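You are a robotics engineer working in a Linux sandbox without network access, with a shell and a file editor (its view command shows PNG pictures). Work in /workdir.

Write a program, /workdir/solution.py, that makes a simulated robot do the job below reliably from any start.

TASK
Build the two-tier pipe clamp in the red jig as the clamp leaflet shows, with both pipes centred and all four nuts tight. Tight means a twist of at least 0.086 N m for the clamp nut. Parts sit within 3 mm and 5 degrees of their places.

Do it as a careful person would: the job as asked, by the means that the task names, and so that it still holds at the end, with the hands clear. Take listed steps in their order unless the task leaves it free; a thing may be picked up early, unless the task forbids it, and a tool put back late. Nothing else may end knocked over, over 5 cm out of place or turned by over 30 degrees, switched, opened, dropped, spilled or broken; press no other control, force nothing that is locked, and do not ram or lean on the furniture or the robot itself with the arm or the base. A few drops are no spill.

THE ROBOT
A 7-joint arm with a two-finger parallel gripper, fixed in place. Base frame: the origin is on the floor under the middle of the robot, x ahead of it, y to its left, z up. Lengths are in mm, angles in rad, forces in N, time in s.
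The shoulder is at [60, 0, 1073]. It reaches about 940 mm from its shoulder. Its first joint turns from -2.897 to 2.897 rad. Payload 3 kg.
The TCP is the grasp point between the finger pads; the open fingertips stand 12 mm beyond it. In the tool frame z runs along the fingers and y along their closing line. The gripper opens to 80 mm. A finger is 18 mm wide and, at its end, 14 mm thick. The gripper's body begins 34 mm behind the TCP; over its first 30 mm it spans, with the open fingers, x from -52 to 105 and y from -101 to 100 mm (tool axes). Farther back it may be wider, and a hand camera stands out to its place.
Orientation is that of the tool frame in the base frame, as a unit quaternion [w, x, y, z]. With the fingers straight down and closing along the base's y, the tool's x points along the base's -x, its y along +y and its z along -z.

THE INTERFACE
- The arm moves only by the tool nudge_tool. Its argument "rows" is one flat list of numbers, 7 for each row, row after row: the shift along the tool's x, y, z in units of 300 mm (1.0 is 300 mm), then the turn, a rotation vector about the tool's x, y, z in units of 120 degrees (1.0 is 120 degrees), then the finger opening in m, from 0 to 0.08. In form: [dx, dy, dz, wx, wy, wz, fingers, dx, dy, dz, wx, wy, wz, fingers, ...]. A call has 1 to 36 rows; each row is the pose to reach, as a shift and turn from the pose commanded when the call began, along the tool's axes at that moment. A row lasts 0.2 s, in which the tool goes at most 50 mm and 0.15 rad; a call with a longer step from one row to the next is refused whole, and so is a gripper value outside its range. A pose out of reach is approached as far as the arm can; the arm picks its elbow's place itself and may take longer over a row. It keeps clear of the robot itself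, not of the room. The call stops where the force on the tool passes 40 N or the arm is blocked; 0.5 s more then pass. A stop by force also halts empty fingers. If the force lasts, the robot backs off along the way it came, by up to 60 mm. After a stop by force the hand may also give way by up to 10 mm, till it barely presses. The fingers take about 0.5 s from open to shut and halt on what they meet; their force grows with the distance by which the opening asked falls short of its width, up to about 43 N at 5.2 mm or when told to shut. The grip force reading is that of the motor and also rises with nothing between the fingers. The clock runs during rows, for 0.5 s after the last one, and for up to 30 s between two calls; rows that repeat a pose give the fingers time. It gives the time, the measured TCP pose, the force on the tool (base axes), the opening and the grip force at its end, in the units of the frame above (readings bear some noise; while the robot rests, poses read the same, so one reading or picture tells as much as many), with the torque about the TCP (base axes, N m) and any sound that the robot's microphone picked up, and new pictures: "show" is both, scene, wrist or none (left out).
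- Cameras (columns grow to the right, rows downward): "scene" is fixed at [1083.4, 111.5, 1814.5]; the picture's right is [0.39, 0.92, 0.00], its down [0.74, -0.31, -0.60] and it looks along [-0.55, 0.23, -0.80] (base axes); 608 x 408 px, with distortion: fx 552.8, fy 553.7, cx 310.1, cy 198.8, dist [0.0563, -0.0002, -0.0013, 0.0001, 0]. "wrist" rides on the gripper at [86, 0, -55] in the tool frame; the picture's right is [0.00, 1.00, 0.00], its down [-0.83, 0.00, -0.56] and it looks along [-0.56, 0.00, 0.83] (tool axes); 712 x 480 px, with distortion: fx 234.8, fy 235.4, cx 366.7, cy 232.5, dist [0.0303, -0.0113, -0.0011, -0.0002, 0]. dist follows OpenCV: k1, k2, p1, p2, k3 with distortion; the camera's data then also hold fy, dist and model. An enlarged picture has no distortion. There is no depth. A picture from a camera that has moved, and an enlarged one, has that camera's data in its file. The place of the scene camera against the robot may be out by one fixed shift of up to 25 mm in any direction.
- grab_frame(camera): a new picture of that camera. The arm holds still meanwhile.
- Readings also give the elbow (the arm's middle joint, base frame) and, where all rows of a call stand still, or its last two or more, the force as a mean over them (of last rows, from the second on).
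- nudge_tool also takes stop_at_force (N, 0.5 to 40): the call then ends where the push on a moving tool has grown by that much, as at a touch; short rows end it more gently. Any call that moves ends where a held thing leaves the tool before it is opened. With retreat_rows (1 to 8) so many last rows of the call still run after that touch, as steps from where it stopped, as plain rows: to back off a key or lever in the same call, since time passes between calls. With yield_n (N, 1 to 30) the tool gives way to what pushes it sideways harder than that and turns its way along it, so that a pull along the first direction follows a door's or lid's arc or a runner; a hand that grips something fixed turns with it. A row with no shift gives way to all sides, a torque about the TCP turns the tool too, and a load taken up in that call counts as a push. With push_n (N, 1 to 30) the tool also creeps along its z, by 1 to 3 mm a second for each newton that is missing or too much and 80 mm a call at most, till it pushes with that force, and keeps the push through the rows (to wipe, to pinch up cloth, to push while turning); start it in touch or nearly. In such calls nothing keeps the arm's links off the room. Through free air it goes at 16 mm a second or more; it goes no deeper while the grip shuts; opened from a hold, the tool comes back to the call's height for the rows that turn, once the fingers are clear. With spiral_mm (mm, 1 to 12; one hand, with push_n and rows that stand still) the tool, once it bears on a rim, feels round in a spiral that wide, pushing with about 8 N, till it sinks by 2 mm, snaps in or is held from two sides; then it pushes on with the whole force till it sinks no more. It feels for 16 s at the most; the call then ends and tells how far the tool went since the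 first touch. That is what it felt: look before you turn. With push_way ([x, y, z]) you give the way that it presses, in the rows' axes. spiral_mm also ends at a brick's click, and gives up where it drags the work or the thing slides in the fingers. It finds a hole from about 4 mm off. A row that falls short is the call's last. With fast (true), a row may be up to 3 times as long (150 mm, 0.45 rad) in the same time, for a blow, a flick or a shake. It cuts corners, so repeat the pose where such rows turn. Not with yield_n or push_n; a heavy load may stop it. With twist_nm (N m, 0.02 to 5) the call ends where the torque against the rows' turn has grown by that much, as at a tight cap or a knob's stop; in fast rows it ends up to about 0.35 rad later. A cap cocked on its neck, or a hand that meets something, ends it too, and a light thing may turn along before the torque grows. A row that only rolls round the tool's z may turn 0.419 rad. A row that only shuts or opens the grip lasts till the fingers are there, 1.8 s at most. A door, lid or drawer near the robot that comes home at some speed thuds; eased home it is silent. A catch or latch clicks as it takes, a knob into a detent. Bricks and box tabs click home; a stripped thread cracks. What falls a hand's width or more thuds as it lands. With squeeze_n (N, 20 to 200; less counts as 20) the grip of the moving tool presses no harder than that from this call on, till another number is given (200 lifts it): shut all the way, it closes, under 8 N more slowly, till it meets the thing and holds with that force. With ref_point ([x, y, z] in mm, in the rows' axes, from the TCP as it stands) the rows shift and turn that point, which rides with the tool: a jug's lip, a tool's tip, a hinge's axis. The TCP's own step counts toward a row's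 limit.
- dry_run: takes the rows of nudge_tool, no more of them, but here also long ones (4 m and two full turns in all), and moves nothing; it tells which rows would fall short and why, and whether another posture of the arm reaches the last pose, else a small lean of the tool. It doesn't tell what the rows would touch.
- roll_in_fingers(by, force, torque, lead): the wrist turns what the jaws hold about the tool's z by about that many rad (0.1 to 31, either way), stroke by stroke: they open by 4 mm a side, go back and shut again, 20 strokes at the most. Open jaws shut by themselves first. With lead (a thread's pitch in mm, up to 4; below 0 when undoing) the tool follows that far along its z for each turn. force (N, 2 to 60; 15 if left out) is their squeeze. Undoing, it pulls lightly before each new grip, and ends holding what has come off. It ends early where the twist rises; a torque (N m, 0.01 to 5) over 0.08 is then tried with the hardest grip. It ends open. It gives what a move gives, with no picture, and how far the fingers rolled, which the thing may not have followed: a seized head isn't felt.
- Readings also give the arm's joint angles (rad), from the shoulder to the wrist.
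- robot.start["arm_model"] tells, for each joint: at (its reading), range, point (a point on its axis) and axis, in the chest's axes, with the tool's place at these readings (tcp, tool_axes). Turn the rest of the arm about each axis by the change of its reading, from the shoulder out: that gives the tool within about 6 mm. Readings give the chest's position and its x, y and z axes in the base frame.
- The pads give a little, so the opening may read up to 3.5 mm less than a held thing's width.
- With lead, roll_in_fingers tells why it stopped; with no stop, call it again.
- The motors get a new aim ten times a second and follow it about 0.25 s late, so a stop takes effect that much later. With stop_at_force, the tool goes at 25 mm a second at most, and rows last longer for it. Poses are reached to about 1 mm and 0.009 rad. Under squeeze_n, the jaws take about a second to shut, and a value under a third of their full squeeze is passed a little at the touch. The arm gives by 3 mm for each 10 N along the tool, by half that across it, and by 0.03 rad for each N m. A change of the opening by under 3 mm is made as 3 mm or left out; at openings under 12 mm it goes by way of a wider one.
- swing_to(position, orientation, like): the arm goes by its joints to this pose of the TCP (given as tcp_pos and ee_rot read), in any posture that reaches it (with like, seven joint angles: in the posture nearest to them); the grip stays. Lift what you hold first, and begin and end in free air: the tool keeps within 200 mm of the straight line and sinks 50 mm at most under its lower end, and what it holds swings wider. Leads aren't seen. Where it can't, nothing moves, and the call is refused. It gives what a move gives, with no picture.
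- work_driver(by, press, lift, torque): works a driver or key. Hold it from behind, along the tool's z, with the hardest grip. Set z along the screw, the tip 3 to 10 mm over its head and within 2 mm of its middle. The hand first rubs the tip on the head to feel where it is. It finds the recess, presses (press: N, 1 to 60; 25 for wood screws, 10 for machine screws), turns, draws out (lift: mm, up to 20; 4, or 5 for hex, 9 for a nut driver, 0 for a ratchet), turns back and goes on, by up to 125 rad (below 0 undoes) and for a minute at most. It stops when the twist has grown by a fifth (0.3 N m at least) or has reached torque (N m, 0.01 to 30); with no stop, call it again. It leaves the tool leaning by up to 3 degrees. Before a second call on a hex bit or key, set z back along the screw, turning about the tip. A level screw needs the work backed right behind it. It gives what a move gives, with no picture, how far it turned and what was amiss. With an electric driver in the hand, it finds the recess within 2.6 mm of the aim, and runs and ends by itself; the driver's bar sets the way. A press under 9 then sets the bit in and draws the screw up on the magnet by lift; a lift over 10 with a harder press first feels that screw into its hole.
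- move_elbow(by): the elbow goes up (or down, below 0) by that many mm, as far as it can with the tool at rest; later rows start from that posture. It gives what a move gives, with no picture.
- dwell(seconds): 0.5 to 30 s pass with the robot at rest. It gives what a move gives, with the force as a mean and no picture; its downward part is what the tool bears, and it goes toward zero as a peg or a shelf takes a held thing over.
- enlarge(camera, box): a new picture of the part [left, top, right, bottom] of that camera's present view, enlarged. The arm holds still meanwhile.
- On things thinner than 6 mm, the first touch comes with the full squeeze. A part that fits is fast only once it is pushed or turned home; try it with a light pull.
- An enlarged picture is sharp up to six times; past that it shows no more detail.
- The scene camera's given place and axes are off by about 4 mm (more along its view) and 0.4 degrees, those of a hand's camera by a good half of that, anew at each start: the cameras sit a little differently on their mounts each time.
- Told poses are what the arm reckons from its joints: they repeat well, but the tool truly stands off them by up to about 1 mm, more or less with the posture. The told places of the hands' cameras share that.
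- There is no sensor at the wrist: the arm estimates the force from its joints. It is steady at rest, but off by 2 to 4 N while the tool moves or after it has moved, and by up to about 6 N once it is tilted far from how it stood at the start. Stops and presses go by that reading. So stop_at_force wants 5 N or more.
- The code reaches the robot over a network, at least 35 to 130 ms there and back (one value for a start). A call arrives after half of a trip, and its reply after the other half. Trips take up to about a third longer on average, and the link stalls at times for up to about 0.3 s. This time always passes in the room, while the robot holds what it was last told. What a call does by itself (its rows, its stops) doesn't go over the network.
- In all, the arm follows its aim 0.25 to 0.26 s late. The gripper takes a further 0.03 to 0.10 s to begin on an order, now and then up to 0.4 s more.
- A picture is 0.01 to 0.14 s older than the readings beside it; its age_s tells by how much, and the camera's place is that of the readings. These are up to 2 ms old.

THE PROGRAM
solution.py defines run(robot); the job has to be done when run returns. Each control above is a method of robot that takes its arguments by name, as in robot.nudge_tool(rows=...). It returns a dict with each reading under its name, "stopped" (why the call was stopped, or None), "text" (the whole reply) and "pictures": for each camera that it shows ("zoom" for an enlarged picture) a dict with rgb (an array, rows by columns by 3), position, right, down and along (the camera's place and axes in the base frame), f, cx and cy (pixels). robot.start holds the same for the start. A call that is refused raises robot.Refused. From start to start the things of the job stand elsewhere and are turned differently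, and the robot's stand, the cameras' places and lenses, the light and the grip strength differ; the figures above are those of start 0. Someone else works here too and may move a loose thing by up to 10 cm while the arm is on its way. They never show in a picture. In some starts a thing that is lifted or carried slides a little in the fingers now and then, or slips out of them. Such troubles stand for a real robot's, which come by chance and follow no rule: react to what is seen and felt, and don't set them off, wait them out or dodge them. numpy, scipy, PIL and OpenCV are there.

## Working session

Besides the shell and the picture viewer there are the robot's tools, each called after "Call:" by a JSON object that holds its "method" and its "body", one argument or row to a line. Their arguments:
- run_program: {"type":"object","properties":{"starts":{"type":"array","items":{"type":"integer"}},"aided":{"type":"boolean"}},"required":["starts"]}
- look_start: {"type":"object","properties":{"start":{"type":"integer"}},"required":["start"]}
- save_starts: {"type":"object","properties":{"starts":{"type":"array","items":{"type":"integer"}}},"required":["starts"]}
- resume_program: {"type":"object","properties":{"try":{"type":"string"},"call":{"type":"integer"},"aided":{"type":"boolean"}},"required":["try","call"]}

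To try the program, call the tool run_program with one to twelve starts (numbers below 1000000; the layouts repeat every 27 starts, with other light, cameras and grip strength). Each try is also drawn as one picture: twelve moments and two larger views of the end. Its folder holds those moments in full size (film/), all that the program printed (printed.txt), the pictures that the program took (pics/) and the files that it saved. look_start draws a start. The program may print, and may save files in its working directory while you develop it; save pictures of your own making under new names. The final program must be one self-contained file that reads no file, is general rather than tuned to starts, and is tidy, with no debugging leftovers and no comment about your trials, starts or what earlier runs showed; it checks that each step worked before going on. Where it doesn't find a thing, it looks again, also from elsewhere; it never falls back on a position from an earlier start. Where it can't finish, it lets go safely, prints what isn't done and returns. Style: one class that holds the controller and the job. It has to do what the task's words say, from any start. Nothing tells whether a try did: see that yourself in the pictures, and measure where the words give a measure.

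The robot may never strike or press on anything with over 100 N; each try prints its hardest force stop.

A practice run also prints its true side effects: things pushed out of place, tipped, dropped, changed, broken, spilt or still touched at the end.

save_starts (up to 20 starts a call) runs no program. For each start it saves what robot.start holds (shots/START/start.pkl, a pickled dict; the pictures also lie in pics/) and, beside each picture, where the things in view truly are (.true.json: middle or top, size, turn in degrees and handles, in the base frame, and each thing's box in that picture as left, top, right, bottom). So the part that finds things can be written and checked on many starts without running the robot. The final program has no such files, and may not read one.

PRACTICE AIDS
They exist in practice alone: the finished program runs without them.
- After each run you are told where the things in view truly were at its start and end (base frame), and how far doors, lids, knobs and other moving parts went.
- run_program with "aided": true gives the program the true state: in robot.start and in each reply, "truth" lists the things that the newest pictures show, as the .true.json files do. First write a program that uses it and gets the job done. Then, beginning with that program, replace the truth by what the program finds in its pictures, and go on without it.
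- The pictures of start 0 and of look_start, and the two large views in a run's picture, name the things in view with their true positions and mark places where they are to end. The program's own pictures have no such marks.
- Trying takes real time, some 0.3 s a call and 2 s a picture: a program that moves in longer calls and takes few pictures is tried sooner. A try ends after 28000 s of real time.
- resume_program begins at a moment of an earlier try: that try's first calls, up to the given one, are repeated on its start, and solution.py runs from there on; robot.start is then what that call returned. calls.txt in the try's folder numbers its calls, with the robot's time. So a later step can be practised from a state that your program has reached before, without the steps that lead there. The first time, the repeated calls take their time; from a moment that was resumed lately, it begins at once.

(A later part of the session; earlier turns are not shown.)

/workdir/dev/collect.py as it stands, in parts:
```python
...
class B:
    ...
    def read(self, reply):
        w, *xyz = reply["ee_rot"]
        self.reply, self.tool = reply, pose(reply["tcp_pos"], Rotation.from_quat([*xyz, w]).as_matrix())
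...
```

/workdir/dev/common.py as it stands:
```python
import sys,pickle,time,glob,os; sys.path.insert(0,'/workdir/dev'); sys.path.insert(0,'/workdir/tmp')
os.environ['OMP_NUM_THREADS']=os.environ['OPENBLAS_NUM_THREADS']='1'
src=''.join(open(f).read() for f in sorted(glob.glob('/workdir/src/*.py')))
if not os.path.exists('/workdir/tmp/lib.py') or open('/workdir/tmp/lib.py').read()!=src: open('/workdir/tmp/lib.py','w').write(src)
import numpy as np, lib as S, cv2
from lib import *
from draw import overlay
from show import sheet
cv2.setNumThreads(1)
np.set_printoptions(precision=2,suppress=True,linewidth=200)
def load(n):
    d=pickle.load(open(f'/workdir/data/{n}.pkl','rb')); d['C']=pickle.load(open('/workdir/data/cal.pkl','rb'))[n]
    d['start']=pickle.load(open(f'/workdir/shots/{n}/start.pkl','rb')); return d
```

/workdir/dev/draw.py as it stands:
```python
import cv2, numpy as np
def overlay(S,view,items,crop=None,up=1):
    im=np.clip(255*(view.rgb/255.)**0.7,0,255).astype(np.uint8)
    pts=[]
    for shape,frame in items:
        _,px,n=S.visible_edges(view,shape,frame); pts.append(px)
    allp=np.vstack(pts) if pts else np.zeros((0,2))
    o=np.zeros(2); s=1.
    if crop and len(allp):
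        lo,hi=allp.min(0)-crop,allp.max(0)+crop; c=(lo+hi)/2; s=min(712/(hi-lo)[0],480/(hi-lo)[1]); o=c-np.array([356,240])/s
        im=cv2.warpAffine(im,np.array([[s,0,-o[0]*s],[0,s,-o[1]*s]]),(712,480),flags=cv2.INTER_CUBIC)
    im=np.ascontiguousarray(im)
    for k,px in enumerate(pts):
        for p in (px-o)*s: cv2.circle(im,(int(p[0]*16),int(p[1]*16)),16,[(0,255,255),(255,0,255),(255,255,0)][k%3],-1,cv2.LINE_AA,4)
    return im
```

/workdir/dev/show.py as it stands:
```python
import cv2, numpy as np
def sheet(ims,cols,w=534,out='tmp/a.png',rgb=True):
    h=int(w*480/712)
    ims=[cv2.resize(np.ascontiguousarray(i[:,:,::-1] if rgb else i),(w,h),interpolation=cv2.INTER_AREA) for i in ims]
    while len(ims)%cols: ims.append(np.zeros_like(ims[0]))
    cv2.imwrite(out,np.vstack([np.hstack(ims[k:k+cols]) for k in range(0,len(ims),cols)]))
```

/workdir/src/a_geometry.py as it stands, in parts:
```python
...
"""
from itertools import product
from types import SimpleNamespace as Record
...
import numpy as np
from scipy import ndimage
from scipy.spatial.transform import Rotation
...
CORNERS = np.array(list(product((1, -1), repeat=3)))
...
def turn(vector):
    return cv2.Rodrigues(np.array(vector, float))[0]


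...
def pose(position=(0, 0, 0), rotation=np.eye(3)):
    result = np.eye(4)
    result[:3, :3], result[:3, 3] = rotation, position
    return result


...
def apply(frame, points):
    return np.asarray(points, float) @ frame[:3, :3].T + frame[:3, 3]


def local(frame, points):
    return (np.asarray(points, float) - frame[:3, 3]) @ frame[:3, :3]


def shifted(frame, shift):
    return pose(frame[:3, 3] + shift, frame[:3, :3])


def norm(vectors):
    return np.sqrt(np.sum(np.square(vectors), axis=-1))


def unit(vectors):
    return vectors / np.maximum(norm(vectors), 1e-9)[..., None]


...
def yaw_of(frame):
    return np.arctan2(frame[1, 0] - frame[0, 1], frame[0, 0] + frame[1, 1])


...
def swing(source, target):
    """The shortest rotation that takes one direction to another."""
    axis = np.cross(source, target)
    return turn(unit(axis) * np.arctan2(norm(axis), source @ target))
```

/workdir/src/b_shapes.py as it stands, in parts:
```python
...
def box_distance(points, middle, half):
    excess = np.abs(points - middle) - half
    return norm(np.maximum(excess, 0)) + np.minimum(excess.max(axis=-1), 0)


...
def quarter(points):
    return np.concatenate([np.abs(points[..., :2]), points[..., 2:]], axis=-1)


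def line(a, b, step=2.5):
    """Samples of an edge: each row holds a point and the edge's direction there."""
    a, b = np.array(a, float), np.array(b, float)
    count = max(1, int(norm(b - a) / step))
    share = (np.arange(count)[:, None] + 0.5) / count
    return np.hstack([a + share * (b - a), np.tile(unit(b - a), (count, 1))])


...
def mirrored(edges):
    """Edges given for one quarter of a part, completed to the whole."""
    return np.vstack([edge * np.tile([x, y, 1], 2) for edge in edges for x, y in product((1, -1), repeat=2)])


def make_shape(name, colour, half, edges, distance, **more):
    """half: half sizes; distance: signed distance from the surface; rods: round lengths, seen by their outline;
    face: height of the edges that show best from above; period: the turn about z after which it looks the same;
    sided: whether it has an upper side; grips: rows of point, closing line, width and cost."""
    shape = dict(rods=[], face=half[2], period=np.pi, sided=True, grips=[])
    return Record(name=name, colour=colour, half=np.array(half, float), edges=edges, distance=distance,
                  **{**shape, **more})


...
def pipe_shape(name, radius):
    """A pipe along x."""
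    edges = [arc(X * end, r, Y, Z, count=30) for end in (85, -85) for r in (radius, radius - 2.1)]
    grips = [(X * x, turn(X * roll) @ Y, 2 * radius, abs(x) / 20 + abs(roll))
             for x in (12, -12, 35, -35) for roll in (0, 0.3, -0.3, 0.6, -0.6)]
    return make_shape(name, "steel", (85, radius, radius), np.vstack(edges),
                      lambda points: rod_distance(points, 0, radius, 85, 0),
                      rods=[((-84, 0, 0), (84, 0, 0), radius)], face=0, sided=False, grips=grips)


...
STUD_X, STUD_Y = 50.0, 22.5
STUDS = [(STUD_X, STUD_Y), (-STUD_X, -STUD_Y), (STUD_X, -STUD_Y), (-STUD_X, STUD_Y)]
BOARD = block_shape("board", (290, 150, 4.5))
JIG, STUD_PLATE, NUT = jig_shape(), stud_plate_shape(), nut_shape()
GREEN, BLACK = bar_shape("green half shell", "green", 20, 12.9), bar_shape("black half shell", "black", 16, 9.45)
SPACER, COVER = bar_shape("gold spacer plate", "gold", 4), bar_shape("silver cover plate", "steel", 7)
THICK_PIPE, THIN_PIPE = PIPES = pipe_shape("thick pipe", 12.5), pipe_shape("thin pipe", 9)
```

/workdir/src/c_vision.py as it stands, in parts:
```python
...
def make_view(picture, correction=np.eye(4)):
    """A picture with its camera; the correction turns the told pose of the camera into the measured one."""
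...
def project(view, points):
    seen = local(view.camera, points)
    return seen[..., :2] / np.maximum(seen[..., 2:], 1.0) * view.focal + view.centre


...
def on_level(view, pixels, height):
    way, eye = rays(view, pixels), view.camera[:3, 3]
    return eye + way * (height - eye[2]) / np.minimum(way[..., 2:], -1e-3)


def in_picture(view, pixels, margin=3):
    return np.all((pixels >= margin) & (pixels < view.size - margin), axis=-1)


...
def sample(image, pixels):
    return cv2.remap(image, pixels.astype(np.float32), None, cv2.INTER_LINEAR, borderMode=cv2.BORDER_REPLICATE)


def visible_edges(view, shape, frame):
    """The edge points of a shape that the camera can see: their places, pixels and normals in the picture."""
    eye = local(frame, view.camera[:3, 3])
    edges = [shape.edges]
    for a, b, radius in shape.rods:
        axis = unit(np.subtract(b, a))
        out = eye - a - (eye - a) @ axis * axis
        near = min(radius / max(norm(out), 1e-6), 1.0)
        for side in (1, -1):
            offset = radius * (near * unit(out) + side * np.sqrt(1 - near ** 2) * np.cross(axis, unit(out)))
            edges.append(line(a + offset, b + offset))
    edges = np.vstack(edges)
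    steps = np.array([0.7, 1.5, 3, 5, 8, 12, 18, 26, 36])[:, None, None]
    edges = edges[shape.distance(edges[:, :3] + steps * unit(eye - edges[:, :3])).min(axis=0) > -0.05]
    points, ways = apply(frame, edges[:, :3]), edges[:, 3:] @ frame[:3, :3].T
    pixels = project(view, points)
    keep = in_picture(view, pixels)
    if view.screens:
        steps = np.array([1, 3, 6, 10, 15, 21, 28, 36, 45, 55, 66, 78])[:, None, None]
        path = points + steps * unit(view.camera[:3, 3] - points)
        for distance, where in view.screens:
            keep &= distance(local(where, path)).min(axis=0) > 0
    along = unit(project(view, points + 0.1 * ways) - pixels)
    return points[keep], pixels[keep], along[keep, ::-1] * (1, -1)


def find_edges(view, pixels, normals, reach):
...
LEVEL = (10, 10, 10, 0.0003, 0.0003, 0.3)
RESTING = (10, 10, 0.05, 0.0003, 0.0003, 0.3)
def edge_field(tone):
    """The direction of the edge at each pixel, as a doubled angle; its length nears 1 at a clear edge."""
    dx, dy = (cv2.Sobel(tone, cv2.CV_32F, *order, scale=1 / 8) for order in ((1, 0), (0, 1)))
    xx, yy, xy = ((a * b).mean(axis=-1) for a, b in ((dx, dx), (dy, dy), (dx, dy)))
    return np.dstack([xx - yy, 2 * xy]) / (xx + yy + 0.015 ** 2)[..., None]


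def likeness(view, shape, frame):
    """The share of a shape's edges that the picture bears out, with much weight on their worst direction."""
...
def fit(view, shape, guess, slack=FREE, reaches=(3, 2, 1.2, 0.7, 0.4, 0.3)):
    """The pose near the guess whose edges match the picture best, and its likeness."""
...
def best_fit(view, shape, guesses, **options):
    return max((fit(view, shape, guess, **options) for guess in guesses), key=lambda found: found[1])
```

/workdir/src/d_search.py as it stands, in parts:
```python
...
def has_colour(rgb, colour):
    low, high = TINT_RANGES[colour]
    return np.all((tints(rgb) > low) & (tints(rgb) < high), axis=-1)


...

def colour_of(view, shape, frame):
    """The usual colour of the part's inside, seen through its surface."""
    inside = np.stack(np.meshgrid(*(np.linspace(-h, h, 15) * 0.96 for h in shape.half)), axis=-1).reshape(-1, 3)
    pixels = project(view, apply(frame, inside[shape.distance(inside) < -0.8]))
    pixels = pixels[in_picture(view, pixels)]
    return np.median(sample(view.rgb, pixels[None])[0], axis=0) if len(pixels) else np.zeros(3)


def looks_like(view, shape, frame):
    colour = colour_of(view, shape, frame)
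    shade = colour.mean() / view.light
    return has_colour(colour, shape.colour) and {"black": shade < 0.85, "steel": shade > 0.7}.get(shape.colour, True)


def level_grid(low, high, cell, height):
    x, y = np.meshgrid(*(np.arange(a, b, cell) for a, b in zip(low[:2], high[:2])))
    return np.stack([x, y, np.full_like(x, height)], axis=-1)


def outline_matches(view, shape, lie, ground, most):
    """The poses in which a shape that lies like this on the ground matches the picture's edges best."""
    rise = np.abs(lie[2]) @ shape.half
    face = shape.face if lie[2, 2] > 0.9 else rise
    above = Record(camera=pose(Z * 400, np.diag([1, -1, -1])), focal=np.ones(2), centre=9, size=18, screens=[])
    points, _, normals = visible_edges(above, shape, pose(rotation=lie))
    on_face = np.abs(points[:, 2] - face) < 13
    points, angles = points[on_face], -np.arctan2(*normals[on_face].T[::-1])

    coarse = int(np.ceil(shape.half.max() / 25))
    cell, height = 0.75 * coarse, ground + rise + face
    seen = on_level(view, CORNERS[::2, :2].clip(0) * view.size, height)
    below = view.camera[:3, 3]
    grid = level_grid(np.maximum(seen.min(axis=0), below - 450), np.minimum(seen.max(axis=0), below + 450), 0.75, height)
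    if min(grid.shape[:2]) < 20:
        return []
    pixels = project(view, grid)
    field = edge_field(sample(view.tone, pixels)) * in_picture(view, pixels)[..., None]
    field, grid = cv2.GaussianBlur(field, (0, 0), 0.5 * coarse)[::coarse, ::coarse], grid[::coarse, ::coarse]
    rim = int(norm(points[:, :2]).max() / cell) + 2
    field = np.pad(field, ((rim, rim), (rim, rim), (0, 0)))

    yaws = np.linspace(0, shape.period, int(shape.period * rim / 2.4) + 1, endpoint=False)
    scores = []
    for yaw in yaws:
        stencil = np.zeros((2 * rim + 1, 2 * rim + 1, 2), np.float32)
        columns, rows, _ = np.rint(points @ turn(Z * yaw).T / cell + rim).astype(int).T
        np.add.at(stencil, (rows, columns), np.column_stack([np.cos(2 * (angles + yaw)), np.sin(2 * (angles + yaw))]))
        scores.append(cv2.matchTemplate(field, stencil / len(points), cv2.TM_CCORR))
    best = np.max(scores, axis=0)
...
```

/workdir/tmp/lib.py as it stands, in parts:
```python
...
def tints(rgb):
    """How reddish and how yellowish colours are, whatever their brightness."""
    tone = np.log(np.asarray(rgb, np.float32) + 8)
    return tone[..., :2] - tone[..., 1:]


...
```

View /workdir/tmp/a.png

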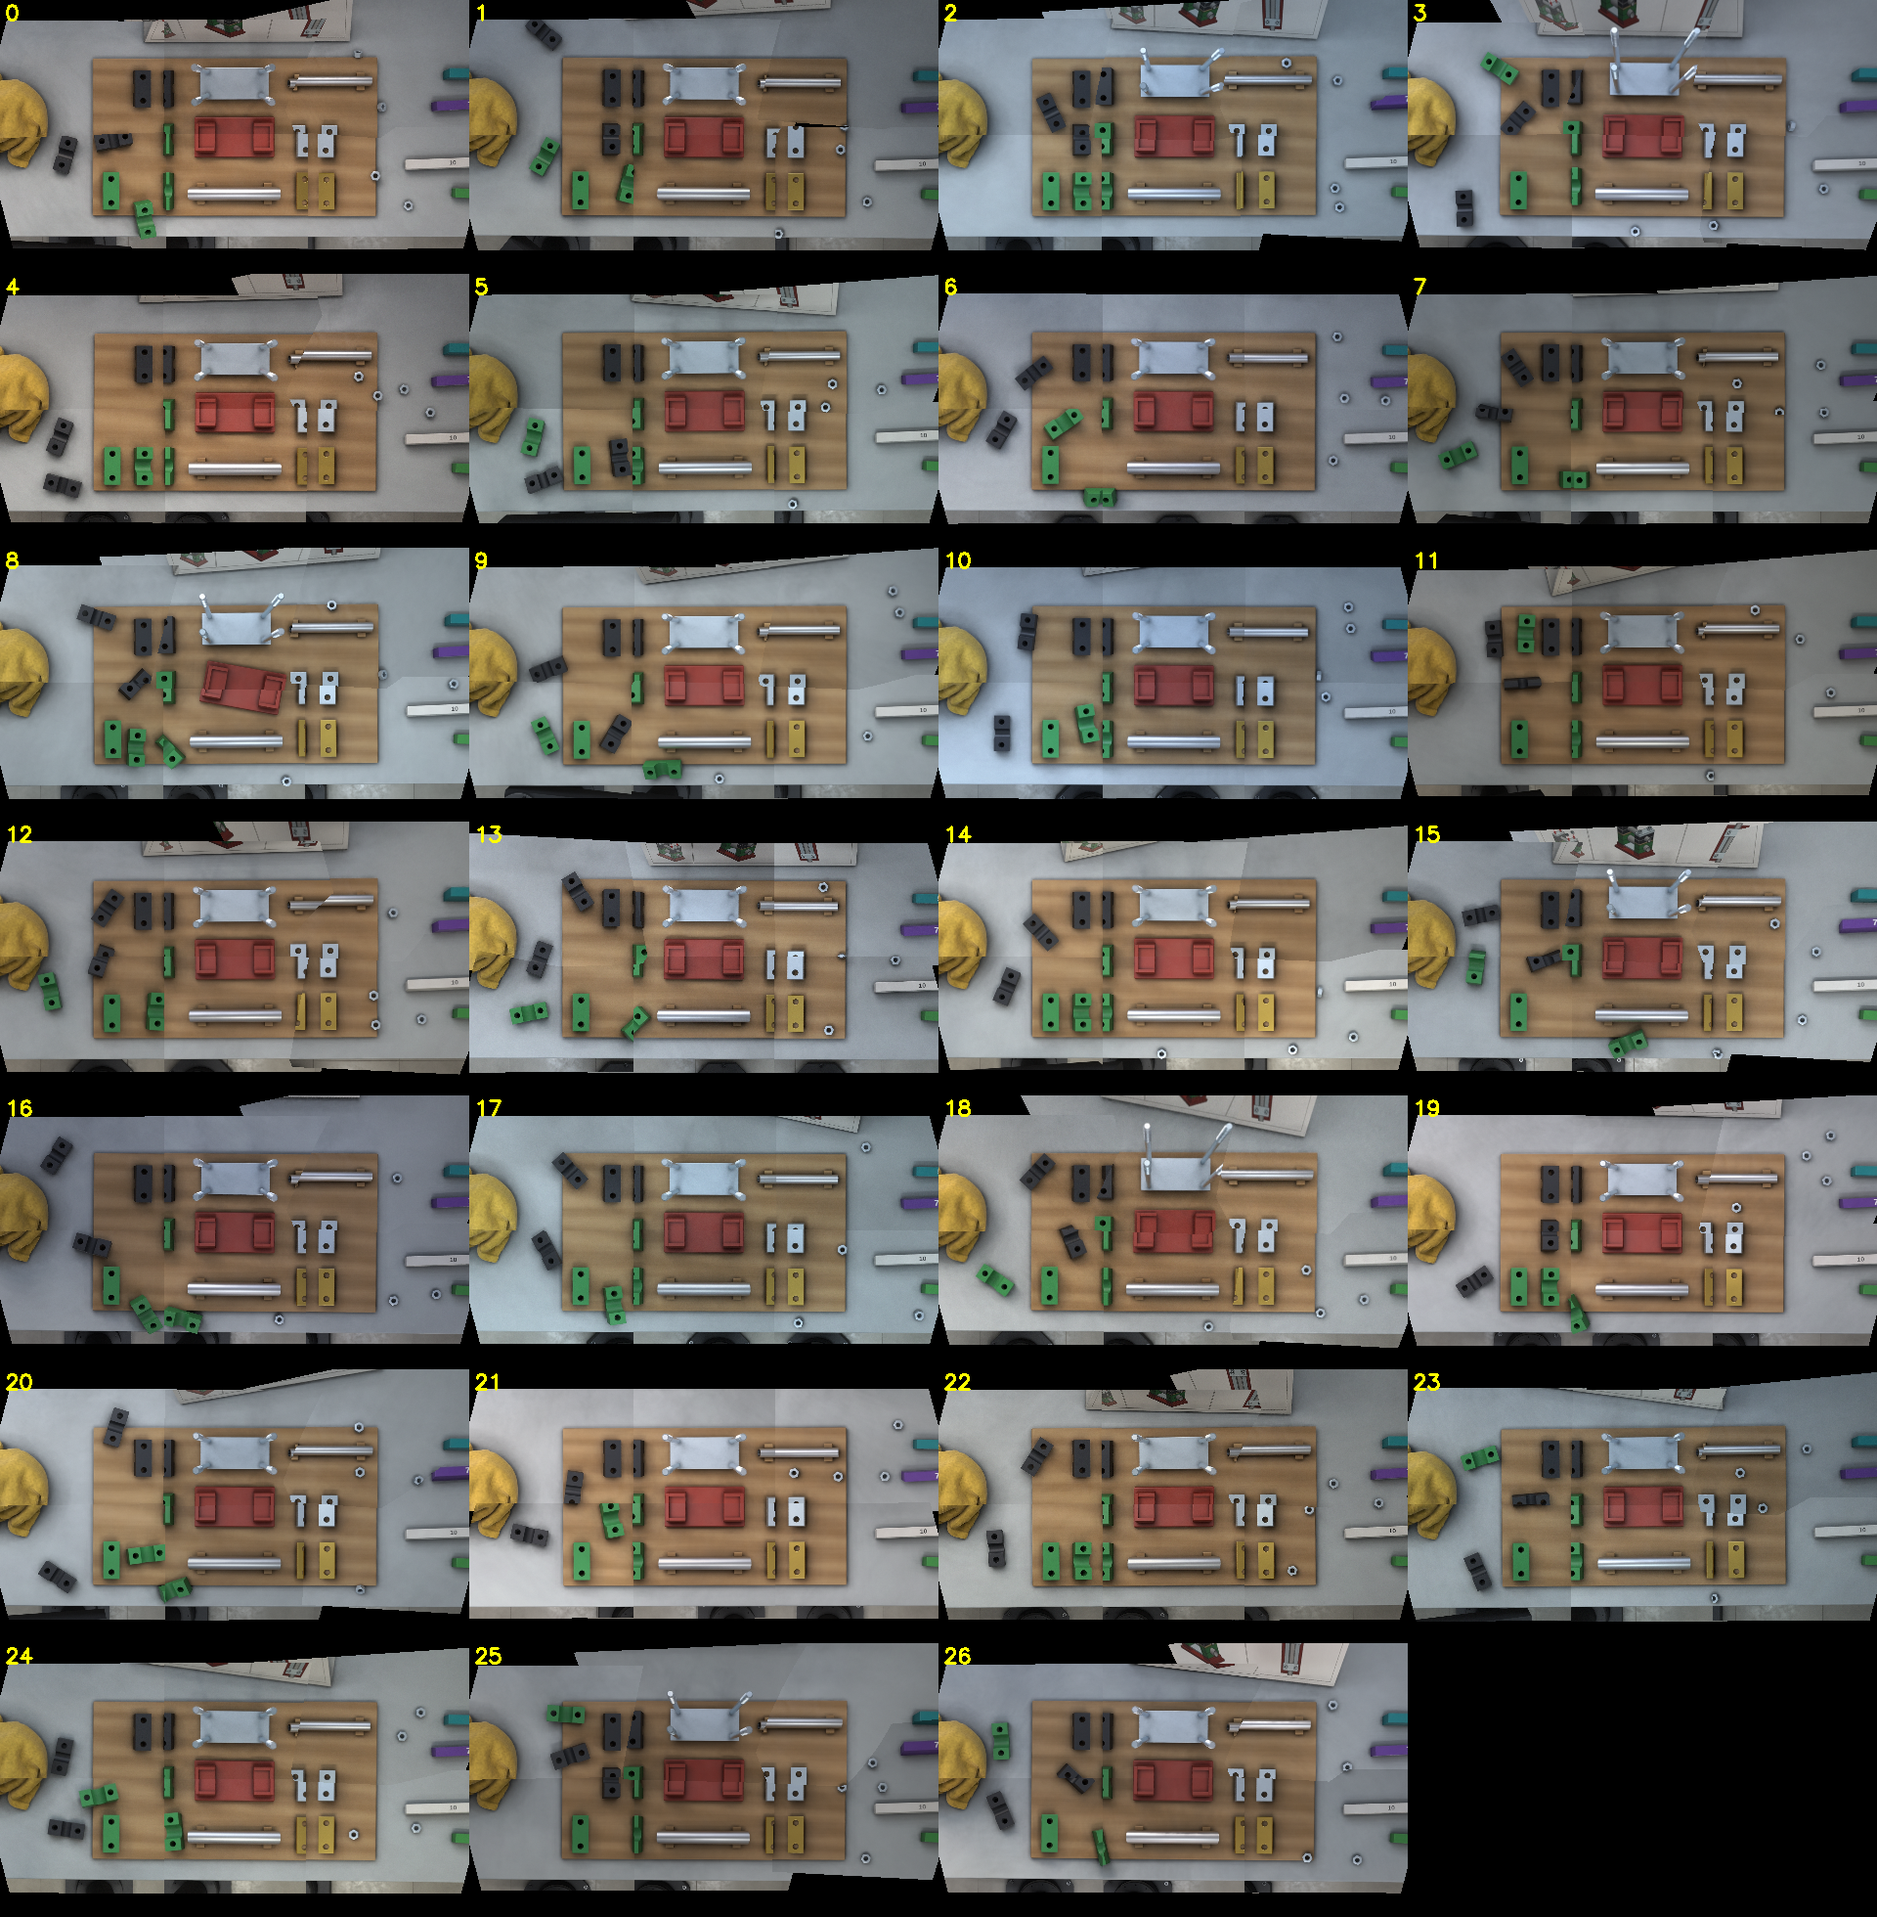

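```bash
cd /workdir && rm tmp/a.png; sed -i 's/from scipy import ndimage/from scipy import linalg, ndimage/' src/a_geometry.py && time python3 dev/det1.py "list(range(27))" 2>&1 | tail -5 && python3 dev/det2.py
```

```text
0 0.73/0/t1 0.71/1/t9 0.62/0/t33 0.32/6/t27 0.32/9/t3 0.31/5/t6 || 1 0.72/1/t5 0.71/0/t10 0.59/2/t1 0.37/2/t14 0.37/1/t36 0.34/0/t50 || miss 2 thick pipe [   0.93 -115.02   12.  ]
2 0.69/0/t5 0.68/1/t9 0.65/0/t17 0.55/1/t5 0.36/0/t21 0.36/6/t18 || 3 0.66/0/t13 0.57/1/t23 0.53/0/t1 0.41/10/t31 0.41/4/t37 0.40/1/t23 || miss 4 thin pipe [190.06 110.13   9.  ]
4 0.69/0/t7 0.69/1/t10 0.59/8/t1 0.54/2/t6 0.36/3/t19 0.33/3/t27 || miss 5 stud plate [ -0. 110.  58.]
5 0.72/5/t20 0.69/0/t1 0.63/0/t1 0.62/2/t20 0.35/7/t14 0.33/0/t3 || 6 0.68/0/t8 0.67/0/t5 0.66/2/t14 0.54/1/t4 0.35/6/t17 0.34/3/t26 || miss 7 thick pipe [  -0.54 -115.18   12.  ]
7 0.69/3/t12 0.66/0/t6 0.65/1/t17 0.58/1/t8 0.31/8/t26 0.30/3/t23 || miss 8 thick pipe [   1.45 -115.39   12.  ]
8 0.65/0/t1 0.62/0/t2 0.58/0/t9 0.49/4/t26 0.38/2/t26 0.35/4/t9 || miss 9 thick pipe [   0.45 -115.28   12.  ]
miss 9 thin pipe [189.06 110.24   9.  ]
9 0.70/0/t7 0.69/0/t11 0.58/1/t8 0.55/0/t4 0.37/1/t11 0.32/0/t1 || 10 0.68/0/t9 0.68/0/t9 0.67/1/t9 0.34/2/t25 0.33/6/t26 0.32/3/t28 || 11 0.67/0/t17 0.65/1/t13 0.58/0/t2 0.54/1/t1 0.32/7/t26 0.32/5/t12 || miss 12 thick pipe [  -0.07 -115.04   12.  ]
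12 0.68/0/t9 0.68/1/t5 0.61/0/t3 0.55/2/t8 0.42/0/t11 0.34/10/t26 || miss 13 thick pipe [  -1.36 -114.34   12.  ]
13 0.71/0/t5 0.71/0/t5 0.71/1/t16 0.62/1/t0 0.39/0/t9 0.36/7/t1 || 14 0.68/0/t11 0.68/0/t14 0.67/1/t13 0.34/4/t7 0.33/0/t9 0.31/8/t30 || 15 0.70/2/t20 0.69/0/t5 0.63/1/t33 0.59/0/t4 0.38/0/t22 0.38/1/t26 || miss 16 thick pipe [  -1.18 -114.18   12.  ]
16 0.74/1/t5 0.67/0/t1 0.59/0/t1 0.58/0/t22 0.35/6/t8 0.33/4/t5 || 17 0.71/0/t9 0.69/0/t8 0.62/2/t0 0.60/1/t23 0.36/8/t17 0.34/0/t13 || 18 0.65/1/t7 0.64/0/t8 0.63/0/t19 0.54/2/t3 0.40/0/t12 0.38/6/t62 || miss 19 thick pipe [  -1.4  -114.98   12.  ]
19 0.71/1/t19 0.68/2/t15 0.68/0/t7 0.62/3/t2 0.45/1/t14 0.40/2/t16 || 20 0.68/0/t8 0.64/1/t26 0.58/0/t3 0.47/3/t19 0.37/5/t6 0.34/9/t31 || miss 21 thick pipe [   0.78 -114.97   12.  ]
21 0.70/2/t10 0.69/0/t4 0.66/3/t14 0.63/1/t20 0.45/1/t14 0.33/9/t9 || miss 22 thick pipe [   0.86 -115.11   12.  ]
22 0.73/0/t14 0.72/1/t6 0.67/0/t16 0.62/2/t4 0.42/0/t14 0.36/1/t11 || 23 0.71/0/t2 0.70/0/t17 0.62/1/t0 0.58/2/t4 0.37/6/t28 0.33/10/t8 || 24 0.67/1/t12 0.66/0/t10 0.65/0/t7 0.54/1/t1 0.34/6/t25 0.31/6/t6 || 25 0.70/0/t14 0.69/1/t8 0.64/2/t4 0.63/4/t2 0.39/0/t22 0.35/11/t29 || 26 0.66/0/t5 0.65/1/t13 0.62/0/t16 0.55/1/t3 0.44/5/t14 0.39/6/t15 || 
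 stud plate min [ 0.36  0.38  0.    1.25 -0.15 -0.16  0.15] max [ 0.75  0.51  5.    1.5  -0.04 -0.05  2.47] 
  false [(0.79, 0.3, 19.0, 215.0, 269.0, 34.0, 10.0), (0.78, 0.2, 23.0, 109.0, 235.0, 41.0, 9.0), (0.76, 0.2, 15.0, 102.0, 204.0, 58.0, 8.0), (0.76, 0.2, 7.0, 206.0, 267.0, 53.0, 10.0)]

 green half shell min [ 0.64  0.34  0.    0.59 -0.79  0.36  0.03] max [ 0.91  0.77  6.    0.98 -0.51  0.53  3.58] 
  false [(0.88, 1.0, 0.0, -256.0, -109.0, 10.0, 175.0), (0.84, 1.0, 0.0, -190.0, -164.0, 7.0, 12.0), (0.5, 0.7, 0.0, -181.0, -208.0, 0.0, 171.0), (0.44, 0.8, 6.0, -194.0, -4.0, 10.0, 177.0)]

 gold spacer plate min [0.76 0.61 0.   0.7  0.07 0.55 0.42] max [0.95 0.8  2.   0.92 0.2  0.68 3.9 ] 
  false [(0.26, 0.9, 22.0, -409.0, -19.0, 3.0, 22.0), (0.26, 0.9, 1.0, -409.0, -15.0, 7.0, 21.0), (0.25, 1.0, 23.0, -404.0, -23.0, 10.0, 12.0), (0.25, 0.9, 25.0, -409.0, -15.0, 5.0, 20.0)]

 black half shell min [ 0.65  0.41  0.    0.32 -0.13 -0.17  0.12] max [ 0.92  0.76  4.    0.56  0.02 -0.03  7.  ] 
  false [(0.83, 0.5, 21.0, -275.0, -3.0, 12.0, 176.0), (0.66, 0.7, 2.0, -234.0, 15.0, 10.0, 178.0), (0.63, 0.6, 24.0, -360.0, 9.0, 6.0, 173.0), (0.53, 0.6, 3.0, -287.0, 12.0, 24.0, 168.0)]

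 silver cover plate min [ 0.74  0.41  0.    1.23 -0.16 -0.16  0.56] max [ 0.92  0.85  3.    1.64 -0.04 -0.04  5.93] 
  false [(0.6, 0.4, 10.0, -155.0, 240.0, -5.0, 2.0), (0.52, 1.0, 2.0, 202.0, 253.0, -9.0, 13.0), (0.52, 0.7, 16.0, 219.0, 276.0, 8.0, 14.0), (0.5, 1.0, 18.0, 180.0, 265.0, -3.0, 7.0)]

 thick pipe min [ 0.39  0.6   0.    1.31 -0.1  -0.12  0.66] max [ 0.77  0.66  1.    1.7   0.02 -0.01  6.95] 
  false [(0.89, 0.6, 9.0, 79.0, -210.0, 13.0, 0.0), (0.85, 0.6, 24.0, 77.0, -209.0, 18.0, 0.0), (0.81, 0.8, 20.0, 70.0, -208.0, 19.0, 2.0), (0.81, 0.7, 0.0, 72.0, -206.0, 19.0, 3.0)]

 thin pipe min [ 0.45  0.37  0.    0.89 -0.1  -0.12  0.95] max [ 0.82  0.71  5.    1.41  0.02 -0.01  6.92] 
  false [(0.86, 0.5, 13.0, 434.0, -56.0, 5.0, 10.0), (0.85, 0.5, 17.0, 433.0, -55.0, 8.0, 10.0), (0.85, 0.5, 7.0, 433.0, -55.0, 8.0, 10.0), (0.85, 0.5, 5.0, 435.0, -52.0, 7.0, 11.0)]
real	4m53.365s
user	8m54.858s
sys	0m1.372s
```

```bash
cd /workdir && python3 - <<'E'
s=open('src/d_search.py').read()
head=s[:s.index('def colour_of')]
body='''def looks_like(view, shape, frame):
    """Whether the picture shows the part's colour there; a large steel part must also stand out all round."""
    cube = np.stack(np.meshgrid(*[np.linspace(-0.96, 0.96, 15)] * 3), axis=-1).reshape(-1, 3) * shape.half
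    corner = np.r_[shape.half[:2] + 10, shape.face]
    ring = mirrored([line(corner * start, corner, 8) for start in ((0, 1, 1), (1, 0, 1))])[:, :3]
    pixels = [project(view, apply(frame, points)) for points in (cube[shape.distance(cube) < -0.8], ring)]
    if min(in_picture(view, some).mean() for some in pixels) < 0.3:
        return False
    inside, around = (sample(view.rgb, some[in_picture(view, some)][None])[0] + 1.0 for some in pixels)
    colour = np.median(inside, axis=0)
    shade = colour.mean() / view.light
    stands_out = shape is NUT or np.mean(norm(np.log(around / colour)) > 0.15) > 0.65
    neutral = {"black": shade < 0.95, "steel": shade > 0.6 and stands_out}
    return has_colour(colour, shape.colour) and neutral.get(shape.colour, True)


def level_grid(low, high, cell, height):
    x, y = np.meshgrid(*(np.arange(a, b, cell) for a, b in zip(low[:2], high[:2])))
    return np.stack([x, y, np.full_like(x, height, float)], axis=-1)


def rectangle(points):
    """The least level rectangle round some points: its pose, with x along its length, and its two sizes."""
    middle, sizes, degrees = cv2.minAreaRect(points[:, :2].astype(np.float32))
    yaw = np.radians(degrees) + (np.pi / 2 if sizes[0] < sizes[1] else 0)
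    return pose((*middle, points[0, 2]), turn(Z * yaw)), max(sizes), min(sizes)


def red_patches(view):
    """Rough poses for the jig: red patches, those amid wood first, as far away as their size tells."""
    smooth = cv2.GaussianBlur(view.rgb, (0, 0), 1.2)
    labels, _ = ndimage.label(ndimage.binary_opening(has_colour(smooth, "red")))
    found = []
    for label in np.flatnonzero(np.bincount(labels.ravel()) > 300)[1:]:
        patch = labels == label
        around = ndimage.binary_dilation(patch, iterations=int(np.sqrt(patch.sum()) / 5)) & ~patch
        wooden = has_colour(smooth[around], "wood").mean()
        eye = view.camera[:3, 3]
        frame, length, width = rectangle(on_level(view, np.argwhere(patch)[:, ::-1], eye[2] - 1000))
        if wooden > 0.3 and 0.4 < width / length < 0.85:
            scale = 2.15 * np.sqrt(JIG.half[0] * JIG.half[1] / (length * width))
            found.append((wooden, pose(eye + (frame[:3, 3] - eye) * scale, frame[:3, :3])))
    return [frame for _, frame in sorted(found, key=lambda patch: -patch[0])]


def board_around(view, jig):
    """The pose of the wooden board under the jig, and its likeness."""
    grid = level_grid(jig[:3, 3] - 450, jig[:3, 3] + 450, 2, jig[2, 3] - JIG.half[2])
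    pixels = project(view, grid)
    wood = has_colour(sample(cv2.GaussianBlur(view.rgb, (0, 0), 1), pixels), "wood") & in_picture(view, pixels)
    labels, count = ndimage.label(ndimage.binary_opening(wood, iterations=2))
    if not count:
        return jig, 0.0
    near = np.bincount(labels[norm(grid - jig[:3, 3]) < 150], minlength=count + 1)
    near[0] = 0
    top = rectangle(grid[near[labels] >= 0.15 * near.max()])[0]
    guesses = [top @ pose((x, y, -BOARD.half[2])) for x, y in product((0, -25, 25), (0, -15, 15))]
    return best_fit(view, BOARD, guesses, slack=RESTING, reaches=(14, 9, 6, 4, 3))


def outline_matches(view, shape, ground, lie=np.eye(3), most=10):
    """The poses in which a shape that lies like this on the ground matches the picture's edges best."""
    flat, rise = lie[2, 2] > 0.99, np.abs(lie[2]) @ shape.half
    face = shape.face if flat else rise / 2
    above = Record(camera=pose(Z * 400, np.diag([1, -1, -1])), focal=1, centre=9, size=18, screens=[])
    points, _, normals = visible_edges(above, shape, pose(rotation=lie))
    on_face = np.abs(points[:, 2] - face) < 13
    points, angles = points[on_face], -np.arctan2(*normals[on_face].T[::-1])

    fine, coarse, height = 0.75, int(np.ceil(shape.half.max() / 25)), ground + rise + face
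    seen, eye = on_level(view, CORNERS[::2, :2].clip(0) * view.size, height), view.camera[:3, 3]
    grid = level_grid(np.maximum(seen.min(axis=0), eye - 450), np.minimum(seen.max(axis=0), eye + 450), fine, height)
    if min(grid.shape[:2]) < 20:
        return []
    pixels = project(view, grid)
    field = edge_field(sample(view.tone, pixels)) * in_picture(view, pixels)[..., None]
    field, grid = cv2.GaussianBlur(field, (0, 0), 0.5 * coarse)[::coarse, ::coarse], grid[::coarse, ::coarse]
    points = points / (fine * coarse)
    rim = int(norm(points[:, :2]).max()) + 2
    field = np.pad(field, ((rim, rim), (rim, rim), (0, 0)))

    period = shape.period if flat else 2 * np.pi
    yaws, scores = np.linspace(0, period, int(period * rim / 2.6) + 1, endpoint=False), []
    for yaw in yaws:
        stencil = np.zeros((2 * rim + 1, 2 * rim + 1, 2), np.float32)
        columns, rows, _ = np.rint(points @ turn(Z * yaw).T + rim).astype(int).T
        np.add.at(stencil, (rows, columns), np.column_stack([np.cos(2 * (angles + yaw)), np.sin(2 * (angles + yaw))]))
        scores.append(cv2.matchTemplate(field, stencil / len(points), cv2.TM_CCORR))
    best = np.max(scores, axis=0)
    peaks = np.argwhere((best == ndimage.maximum_filter(best, 15)) & (best > 0.22))
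    matches = []
    for peak in sorted(map(tuple, peaks), key=lambda peak: -best[peak])[:most]:
        slant = np.eye(3) if flat or shape is not NUT else swing(Z, unit(eye - grid[peak]))
        yaw = yaws[np.argmax([score[peak] for score in scores])]
        matches.append(pose(grid[peak] - Z * face, slant @ turn(Z * yaw) @ lie))
    return matches


OVERTURNED, ON_SIDE, LEANING = turn(Y * np.pi), turn(Y * np.pi / 2), turn(Y * 0.9)
GOOD_FIT, FAIR_FIT, POOR_FIT = 0.72, 0.45, 0.25


def upright(shape, frame, up=Z):
    """Of the poses in which a part looks the same, the one whose z is nearest to up."""
    if shape.round:
        return frame @ pose(rotation=turn(X * np.arctan2(-up @ frame[:3, 1], up @ frame[:3, 2])))
    return frame if shape.sided or frame[:3, 2] @ up > 0 else frame @ pose(rotation=OVERTURNED)


def levelled(frame):
    """The nearest pose that has one of its axes plumb."""
    axis = frame[:3, np.abs(frame[2, :3]).argmax()]
    return pose(frame[:3, 3], swing(axis * np.sign(axis[2]), Z) @ frame[:3, :3])


def settle(view, shape, guess):
    """Fits a part from a rough guess: it may lie the other way up, higher or lower, or lean on something."""
    reaches = np.array((3, 2, 1.2, 0.7, 0.4)) * (0.6 if shape is NUT else 1)
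    guess, sight = upright(shape, guess), unit(view.camera[:3, 3] - guess[:3, 3])
    other = OVERTURNED if shape is GREEN or shape is BLACK else turn(Z * np.pi / 6) if shape is NUT else None
    lies = [guess] if other is None else [guess, guess @ pose(rotation=other)]
    starts = [shifted(lie, sight * rise) for lie in lies for rise in (0, -9, 9)]
    level = best_fit(view, shape, map(levelled, starts), slack=LEVEL, reaches=reaches)
    leaning = best_fit(view, shape, [level[0]] + lies, reaches=reaches)
    if 0.17 < leaning[1] and max(level[1], leaning[1]) < GOOD_FIT and shape.half.max() < 40:
        leans = [turn(Z * (yaw_of(guess) + k * np.pi / 4)) @ X * (0.5 if shape is NUT else 0.3) for k in range(8)]
        starts = [pose(leaning[0][:3, 3], turn(lean) @ lie[:3, :3]) for lie in lies for lean in leans]
        leaning = fit(view, shape, best_fit(view, shape, starts + [leaning[0]], reaches=reaches)[0], reaches=reaches)
    frame, match = leaning if leaning[1] > level[1] + 0.06 else level
    return upright(shape, frame), match


CELL, MAP_HALF = 2.0, np.array((640, 440))


def clutter_heights(views, board, things):
    """A map about the board of how high unknown things may stand over the bench, going by their outlines.

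    Bare ground is what is plain and joins the board. Whatever stands behind the board may rise like a propped sheet.
    """
    cells = level_grid(-MAP_HALF, MAP_HALF, CELL, -BOARD.half[2])
    off_board = BOARD.distance(cells)
    seen, unknown = np.zeros((2, *off_board.shape), bool)
    for view in views:
        busy = (norm(view.field) > 0.5).astype(np.uint8)
        for thing in things:
            outline = project(view, apply(thing.frame, CORNERS * (thing.shape.half + 5)))
            cv2.fillConvexPoly(busy, cv2.convexHull(outline.astype(np.int32)), 0)
        pixels = project(view, apply(board, cells))
        shown = in_picture(view, pixels)
        rim = np.abs((np.abs(cells[..., :2]) - BOARD.half[:2]).max(axis=-1)) < 10
        busy = (sample(cv2.dilate(busy, np.ones((5, 5))), pixels) > 0) & ~rim
        labels, _ = ndimage.label(ndimage.binary_opening(shown & ~busy, iterations=2))
        seen |= shown
        unknown |= ndimage.binary_erosion(shown, iterations=3) & ~np.isin(labels, labels[(off_board < 5) & (labels > 0)])
    unknown |= ~seen & (off_board > 0)
    depth = ndimage.distance_transform_edt(unknown) * CELL
    heights = np.minimum(8 + depth, np.where(cells[..., 1] < -BOARD.half[1], 10, 70)) * unknown
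    behind = ndimage.binary_opening(unknown, iterations=5) & (cells[..., 1] > BOARD.half[1])
    sheet = 2.2 * CELL * np.cumsum(np.maximum.accumulate(ndimage.maximum_filter(behind, 13)), axis=0)
    return np.maximum(heights, np.minimum(sheet, 300))


'''
open('src/d_search.py','w').write(head+body)
s=open('src/b_shapes.py').read()
s=s.replace('sided=True, grips=[])','sided=True, round=False, grips=[])').replace("face=0, sided=False, grips","face=0, sided=False, round=True, grips").replace("THICK_PIPE, THIN_PIPE = PIPES =","THICK_PIPE, THIN_PIPE =")
s=s.replace("sided: whether it has an upper side; grips:","sided: whether it has an upper side; round: whether it looks the same however it is rolled about x;\n    grips:")
open('src/b_shapes.py','w').write(s)
s=open('src/c_vision.py').read()
old=s[s.index("    if view.screens:"):s.index("    along = unit(project")]
new='''    if view.screens:
        steps = np.array([1, 3, 6, 10, 15, 21, 28, 36, 45, 55, 66, 78])[:, None, None]
        path = points + steps * unit(view.camera[:3, 3] - points)
        for screen in view.screens:
            within = local(screen.frame, path)
            near = np.all(np.abs(within) < screen.shape.half, axis=-1)
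            if near.any():
                keep[np.nonzero(near)[1][screen.shape.distance(within[near]) < 0]] = False
'''
open('src/c_vision.py','w').write(s.replace(old,new))
E
cat > src/e_hand.py <<'E'
# ---------------------------------------------------------------- the hand

DOWN = np.diag([-1.0, 1, -1])
WIDE_OPEN = 80.0
HAND_BODY = [((-21, -102, -76), (21, 102, -33)), ((-26, -102, -76), (26, 102, -48)),
             ((-32, -102, -112), (32, 102, -72)), ((-53, -17, -88), (-26, 17, -44)),
             ((67, -23, -92), (119, 23, -41)), ((25, -8, -100), (80, 8, -61)), ((-56, -56, -190), (56, 56, -110))]


def hand_pose(position, heading, lean=(0, 0, 0)):
    return pose(position, turn(lean) @ turn(Z * heading) @ DOWN)


def box_surface(low, high, step):
    axes = [np.linspace(a, b, int((b - a) / step) + 2) for a, b in zip(low, high)]
    points = np.stack(np.meshgrid(*axes), axis=-1).reshape(-1, 3)
    return points[np.any((points == low) | (points == high), axis=1)]


@lru_cache(maxsize=None)
def hand_shape(opening):
    """The hand as points on its surface, to keep it clear, and its fingers as a solid that hides things."""
    inner = opening / 2
    finger = [((-6, inner, 9), (6, inner + 13, 12)), ((-9, inner, -6), (9, inner + 14, 9.5)),
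              ((-10, inner + 8, -16), (10, inner + 21, -6)), ((-11, inner + 13, -34), (11, inner + 28, -16))]
    side = np.vstack([box_surface(*box, 3.5) for box in finger])

    def distance(points):
        return np.min([box_distance(quarter(points), np.add(a, b) / 2, np.subtract(b, a) / 2 + 1) for a, b in finger],
                      axis=0)

    return Record(half=np.array([12, inner + 29, 35]), distance=distance,
                  points=np.vstack([side, side * (1, -1, 1)] + [box_surface(*box, 7) for box in HAND_BODY]))


def finger_marks():
    """The edges of the wide open fingers that face the hand camera."""
    ends = [((8.5, 49.5, -4.5), (8.5, 49.5, 9.5)), ((8.5, 54.35, -4.5), (8.5, 54.35, 9.5)),
            ((8.5, 42, 10), (8.5, 54, 10)), ((-8.5, 41.6, -5.4), (-8.5, 47.6, -5.4)),
            ((8, 48.05, -5.4), (-8, 48.05, -5.4))]
    edges = np.vstack([line(a, b, 0.6) for a, b in ends])
    return Record(edges=np.vstack([edges, edges * (1, -1, 1, 1, -1, 1)]), rods=[],
                  distance=lambda points: np.ones(points.shape[:-1]))


def thing_at(shape, frame, match=1.0):
    return Record(shape=shape, frame=frame, match=match)


def corners(shape, frame, margin=0.0):
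    return apply(frame, CORNERS * (shape.half + margin))


def underside(shape, frame):
    return apply(frame, shape.edges[:, :3])[:, 2].min()


def gaps(points, things, enough=8.0):
    """How near the points come to each of the things, as far as that is less than enough."""
    result = []
    for thing in things:
        extent = np.abs(thing.frame[:3, :3]) @ thing.shape.half + enough
        near = points[points[:, 2] < thing.frame[2, 3] + extent[2]]
        near = near[np.all(np.abs(near - thing.frame[:3, 3]) < extent, axis=1)]
        result.append(thing.shape.distance(local(thing.frame, near)).min() if len(near) else enough)
    return np.minimum(result, enough)


def grasps(shape, frame, up):
    """Ways to take a part: the tool's pose, the width held, the angle off the part's top and a cost."""
    for point, closing, width, cost in shape.grips:
        across = frame[:3, :3] @ closing
        if abs(across[2]) > 0.75:
            continue
        plumb = unit(across * across[2] - Z)
        ways = [turn(across * pitch) @ plumb for pitch in np.linspace(-0.8, 0.8, 9)]
        square = unit(np.cross(across, frame[:3, 0])) if shape.round else -frame[:3, :3] @ up
        square = -square if shape.round and square[2] > 0 else square
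        for way, side, depth in product([square] + [way for way in ways if way @ square < 0.998], (1, -1),
                                        (4, 6, 8.5, 10.5)):
            if way[2] < -0.6:
                askew, lean = np.arccos(np.clip([way @ square, -way[2]], -1, 1))
                rotation = np.column_stack([np.cross(side * across, way), side * across, way])
                yield Record(tool=pose(apply(frame, point) - way * depth, rotation), width=width, askew=askew,
                             cost=cost + 3 * askew + 2 * lean + abs(depth - 5) / 4)


# ---------------------------------------------------------------- the leaflet

def leaflet_steps():
    """The parts that go on the stud plate, in order, each with its place in the stud plate's frame."""
    steps, level = [], -43.0
    for shell, pipe, plate in ((GREEN, THICK_PIPE, SPACER), (BLACK, THIN_PIPE, COVER)):
        for shape, rotation in ((shell, np.eye(3)), (pipe, np.eye(3)), (shell, OVERTURNED), (plate, np.eye(3))):
            half = 0 if shape.round else shape.half[2]
            places = (0,) if shape.round else (STUD_X, -STUD_X)
            steps += [thing_at(shape, pose((x, 0, level + half), rotation)) for x in places]
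            level += 2 * half
    return steps + [thing_at(NUT, pose((x, y, level + NUT.half[2]))) for x, y in STUDS]


STEPS = [thing_at(STUD_PLATE, np.eye(4))] + leaflet_steps()
KINDS = [STUD_PLATE, GREEN, BLACK, SPACER, COVER, THICK_PIPE, THIN_PIPE, NUT]
IN_JIG = pose(Z * 55)
THREAD_PITCH, NUT_TRAVEL, NUT_TORQUE = 1.5, 7.3, 0.15


E
sed -i 's/^from itertools import product/from functools import lru_cache\nfrom itertools import product/' src/a_geometry.py
cat > tmp/t.py <<'E'
import sys; sys.path.insert(0,'dev')
from common import *
R=pickle.load(open('tmp/det.pkl','rb')); SH=[JIG,STUD_PLATE,GREEN,SPACER,BLACK,COVER,THICK_PIPE,THIN_PIPE,NUT]; ims=[]
for n in range(27):
    d=load(n); t=d['things'][0]; true=pose(t['centre'],turn(Z*np.radians(t['yaw']))); s=''
    for cam in ('scene','wrist'):
        c=red_patches(make_view(d['start']['pictures'][cam])); s+=' %s%d %s'%(cam[0],len(c),np.round(c[0][:3,3]-true[:3,3]).astype(int) if c else '')
    v=make_view(d['first'],d['C']); c=red_patches(v); b,q=board_around(v,true)
    print(n,s,'first',np.round(c[0][:3,3]-true[:3,3]).astype(int),'board',local(d['board'],b[:3,3])[:2].round(1),round(q,2))
    if n in (0,4,11,13,16,21):
        th=[thing_at(SH[o[0]],o[3]) for o in R[n][0] if o[4]>.5 and o[5]>.9 and (o[0]==8 or any(norm(o[3][:3,3]-t['centre'])<15 for t in d['things']))]+[thing_at(JIG,true)]
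        t0=time.time(); h=clutter_heights([make_view(p,d['C']) for p in d['tiles']],shifted(d['board'],-4.5*Z),th)
        ims.append(cv2.applyColorMap((np.sqrt(h/300)*255).astype(np.uint8)[::-1],cv2.COLORMAP_TURBO)[50:-80,60:-60])
print(time.time()-t0)
cv2.imwrite('tmp/a.png',np.vstack([np.hstack(ims[:3]),np.hstack(ims[3:])]))
E
python3 tmp/t.py
```

```text
0  s1 [-77  47 -87] w1 [  7  27 -27] first [ -1   1 -43] board [-2.2  9.1] 0.58
1  s1 [-11  11   3] w1 [ 4  2 -8] first [  0   0 -32] board [0.1 9.4] 0.6
2  s1 [-29  21 -28] w0  first [  1   1 -29] board [ 0.4 10.7] 0.59
3  s1 [-10  -3   3] w1 [-2  8 -4] first [  0   1 -27] board [-2.1  9.1] 0.6
4  s1 [ 3 -7 21] w1 [  10  335 -331] first [  0  -3 -45] board [-0.9  6.6] 0.63
5  s1 [-35  16 -45] w1 [ 21  -2 -29] first [  1   0 -34] board [-0.7  8.9] 0.56
6  s1 [ 3 -7 12] w0  first [  0   0 -26] board [-1.4  9. ] 0.55
7  s1 [-30  14 -22] w1 [  3   6 -28] first [  0  -1 -33] board [64.9  8.5] 0.23
8  s1 [-51   0 -36] w1 [ 25   1 -16] first [  1   1 -31] board [ 0.2 10.1] 0.54
9  s1 [-16   5  -9] w1 [ 22   0 -33] first [  1  -1 -36] board [-1.6  8. ] 0.59
10  s1 [-6  9 13] w1 [ 10  -3 -12] first [  1  -1 -32] board [-1.   8.8] 0.57
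11  s1 [-38  26 -49] w1 [ 28  -8 -27] first [ -1   0 -40] board [-1.1 -9.6] 0.57
12  s1 [-23  -1  -2] w1 [  4   5 -13] first [  0   1 -37] board [22.3  8.5] 0.22
13  s1 [-12  19 -17] w1 [ 126  262 -209] first [  1  -1 -29] board [-1.3  9.2] 0.52
14  s1 [-28  13 -16] w1 [ 10   7 -25] first [  0   1 -37] board [ 0.2 -8.5] 0.54
15  s1 [-36  10 -26] w1 [ 21   3 -18] first [  0   2 -31] board [-2.4 -7.6] 0.54
16  s1 [-6  0  4] w1 [ 9  1 -6] first [  1   0 -27] board [-0.6  9.3] 0.56
17  s1 [-5 16 -8] w1 [-10  -1  11] first [  1   0 -31] board [-0.9 10.2] 0.61
18  s1 [ -9  18 -20] w1 [ 114  318 -266] first [  1   0 -38] board [11.4  8.2] 0.3
19  s1 [ 16   6 -29] w0  first [ -1   1 -34] board [-2.5  8.4] 0.58
20  s1 [-4 -1 10] w1 [ 6  9 -8] first [  0   1 -31] board [-1.8  9. ] 0.53
21  s1 [ -4  34 -32] w1 [ 16   2 -17] first [  1   1 -37] board [-1.6 10.6] 0.6
22  s1 [-5 -5 14] w1 [ 49  11 -32] first [ -1   1 -41] board [11.7  9.9] 0.39
23  s1 [-8 12 -1] w1 [ 19  -5 -31] first [  0   0 -32] board [0.3 8.3] 0.59
24  s1 [-28  16 -40] w0  first [ -1   0 -37] board [-2.1  8.4] 0.57
25  s1 [-47  25 -45] w1 [13  7 -9] first [ -1   0 -34] board [-1.8  9.4] 0.58
26  s1 [ 4 -3 13] w0  first [  0   0 -30] board [-1.7  9.4] 0.63
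1.5932493209838867
```

```bash
cd /workdir && cat > tmp/t2.py <<'E'
import sys; sys.path.insert(0,'dev')
from common import *
res=[]
for n in range(0,27,2):
    d=load(n); vs=[make_view(p,d['C']) for p in d['tiles']]; B=d['board']; r=[]
    for ax,c,L in ((0,291,140),(1,157,270)):
        for sg in (1,-1):
            u=np.arange(c-15,c+15,.25); U,W=np.meshgrid(u,np.arange(-L,L,5.)); P=apply(B,np.stack([sg*U,W,0*U] if ax==0 else [W,sg*U,0*U],-1)); e=[]
            for v in vs:
                px=project(v,P); ok=in_picture(v,px).all(1)
                if ok.any(): t=tints(sample(cv2.GaussianBlur(v.rgb,(0,0),1),px[ok])).sum(-1); e+=list(u[np.gradient(ndimage.gaussian_filter1d(t,3,axis=1),axis=1).argmin(1)])
            r.append(np.median(e))
    res.append(r)
print(np.median(res,0),np.std(res,0))
E
python3 tmp/t2.py
```

```text
[289.25 290.   159.38 159.75] [0.94 0.75 0.88 0.68]
```

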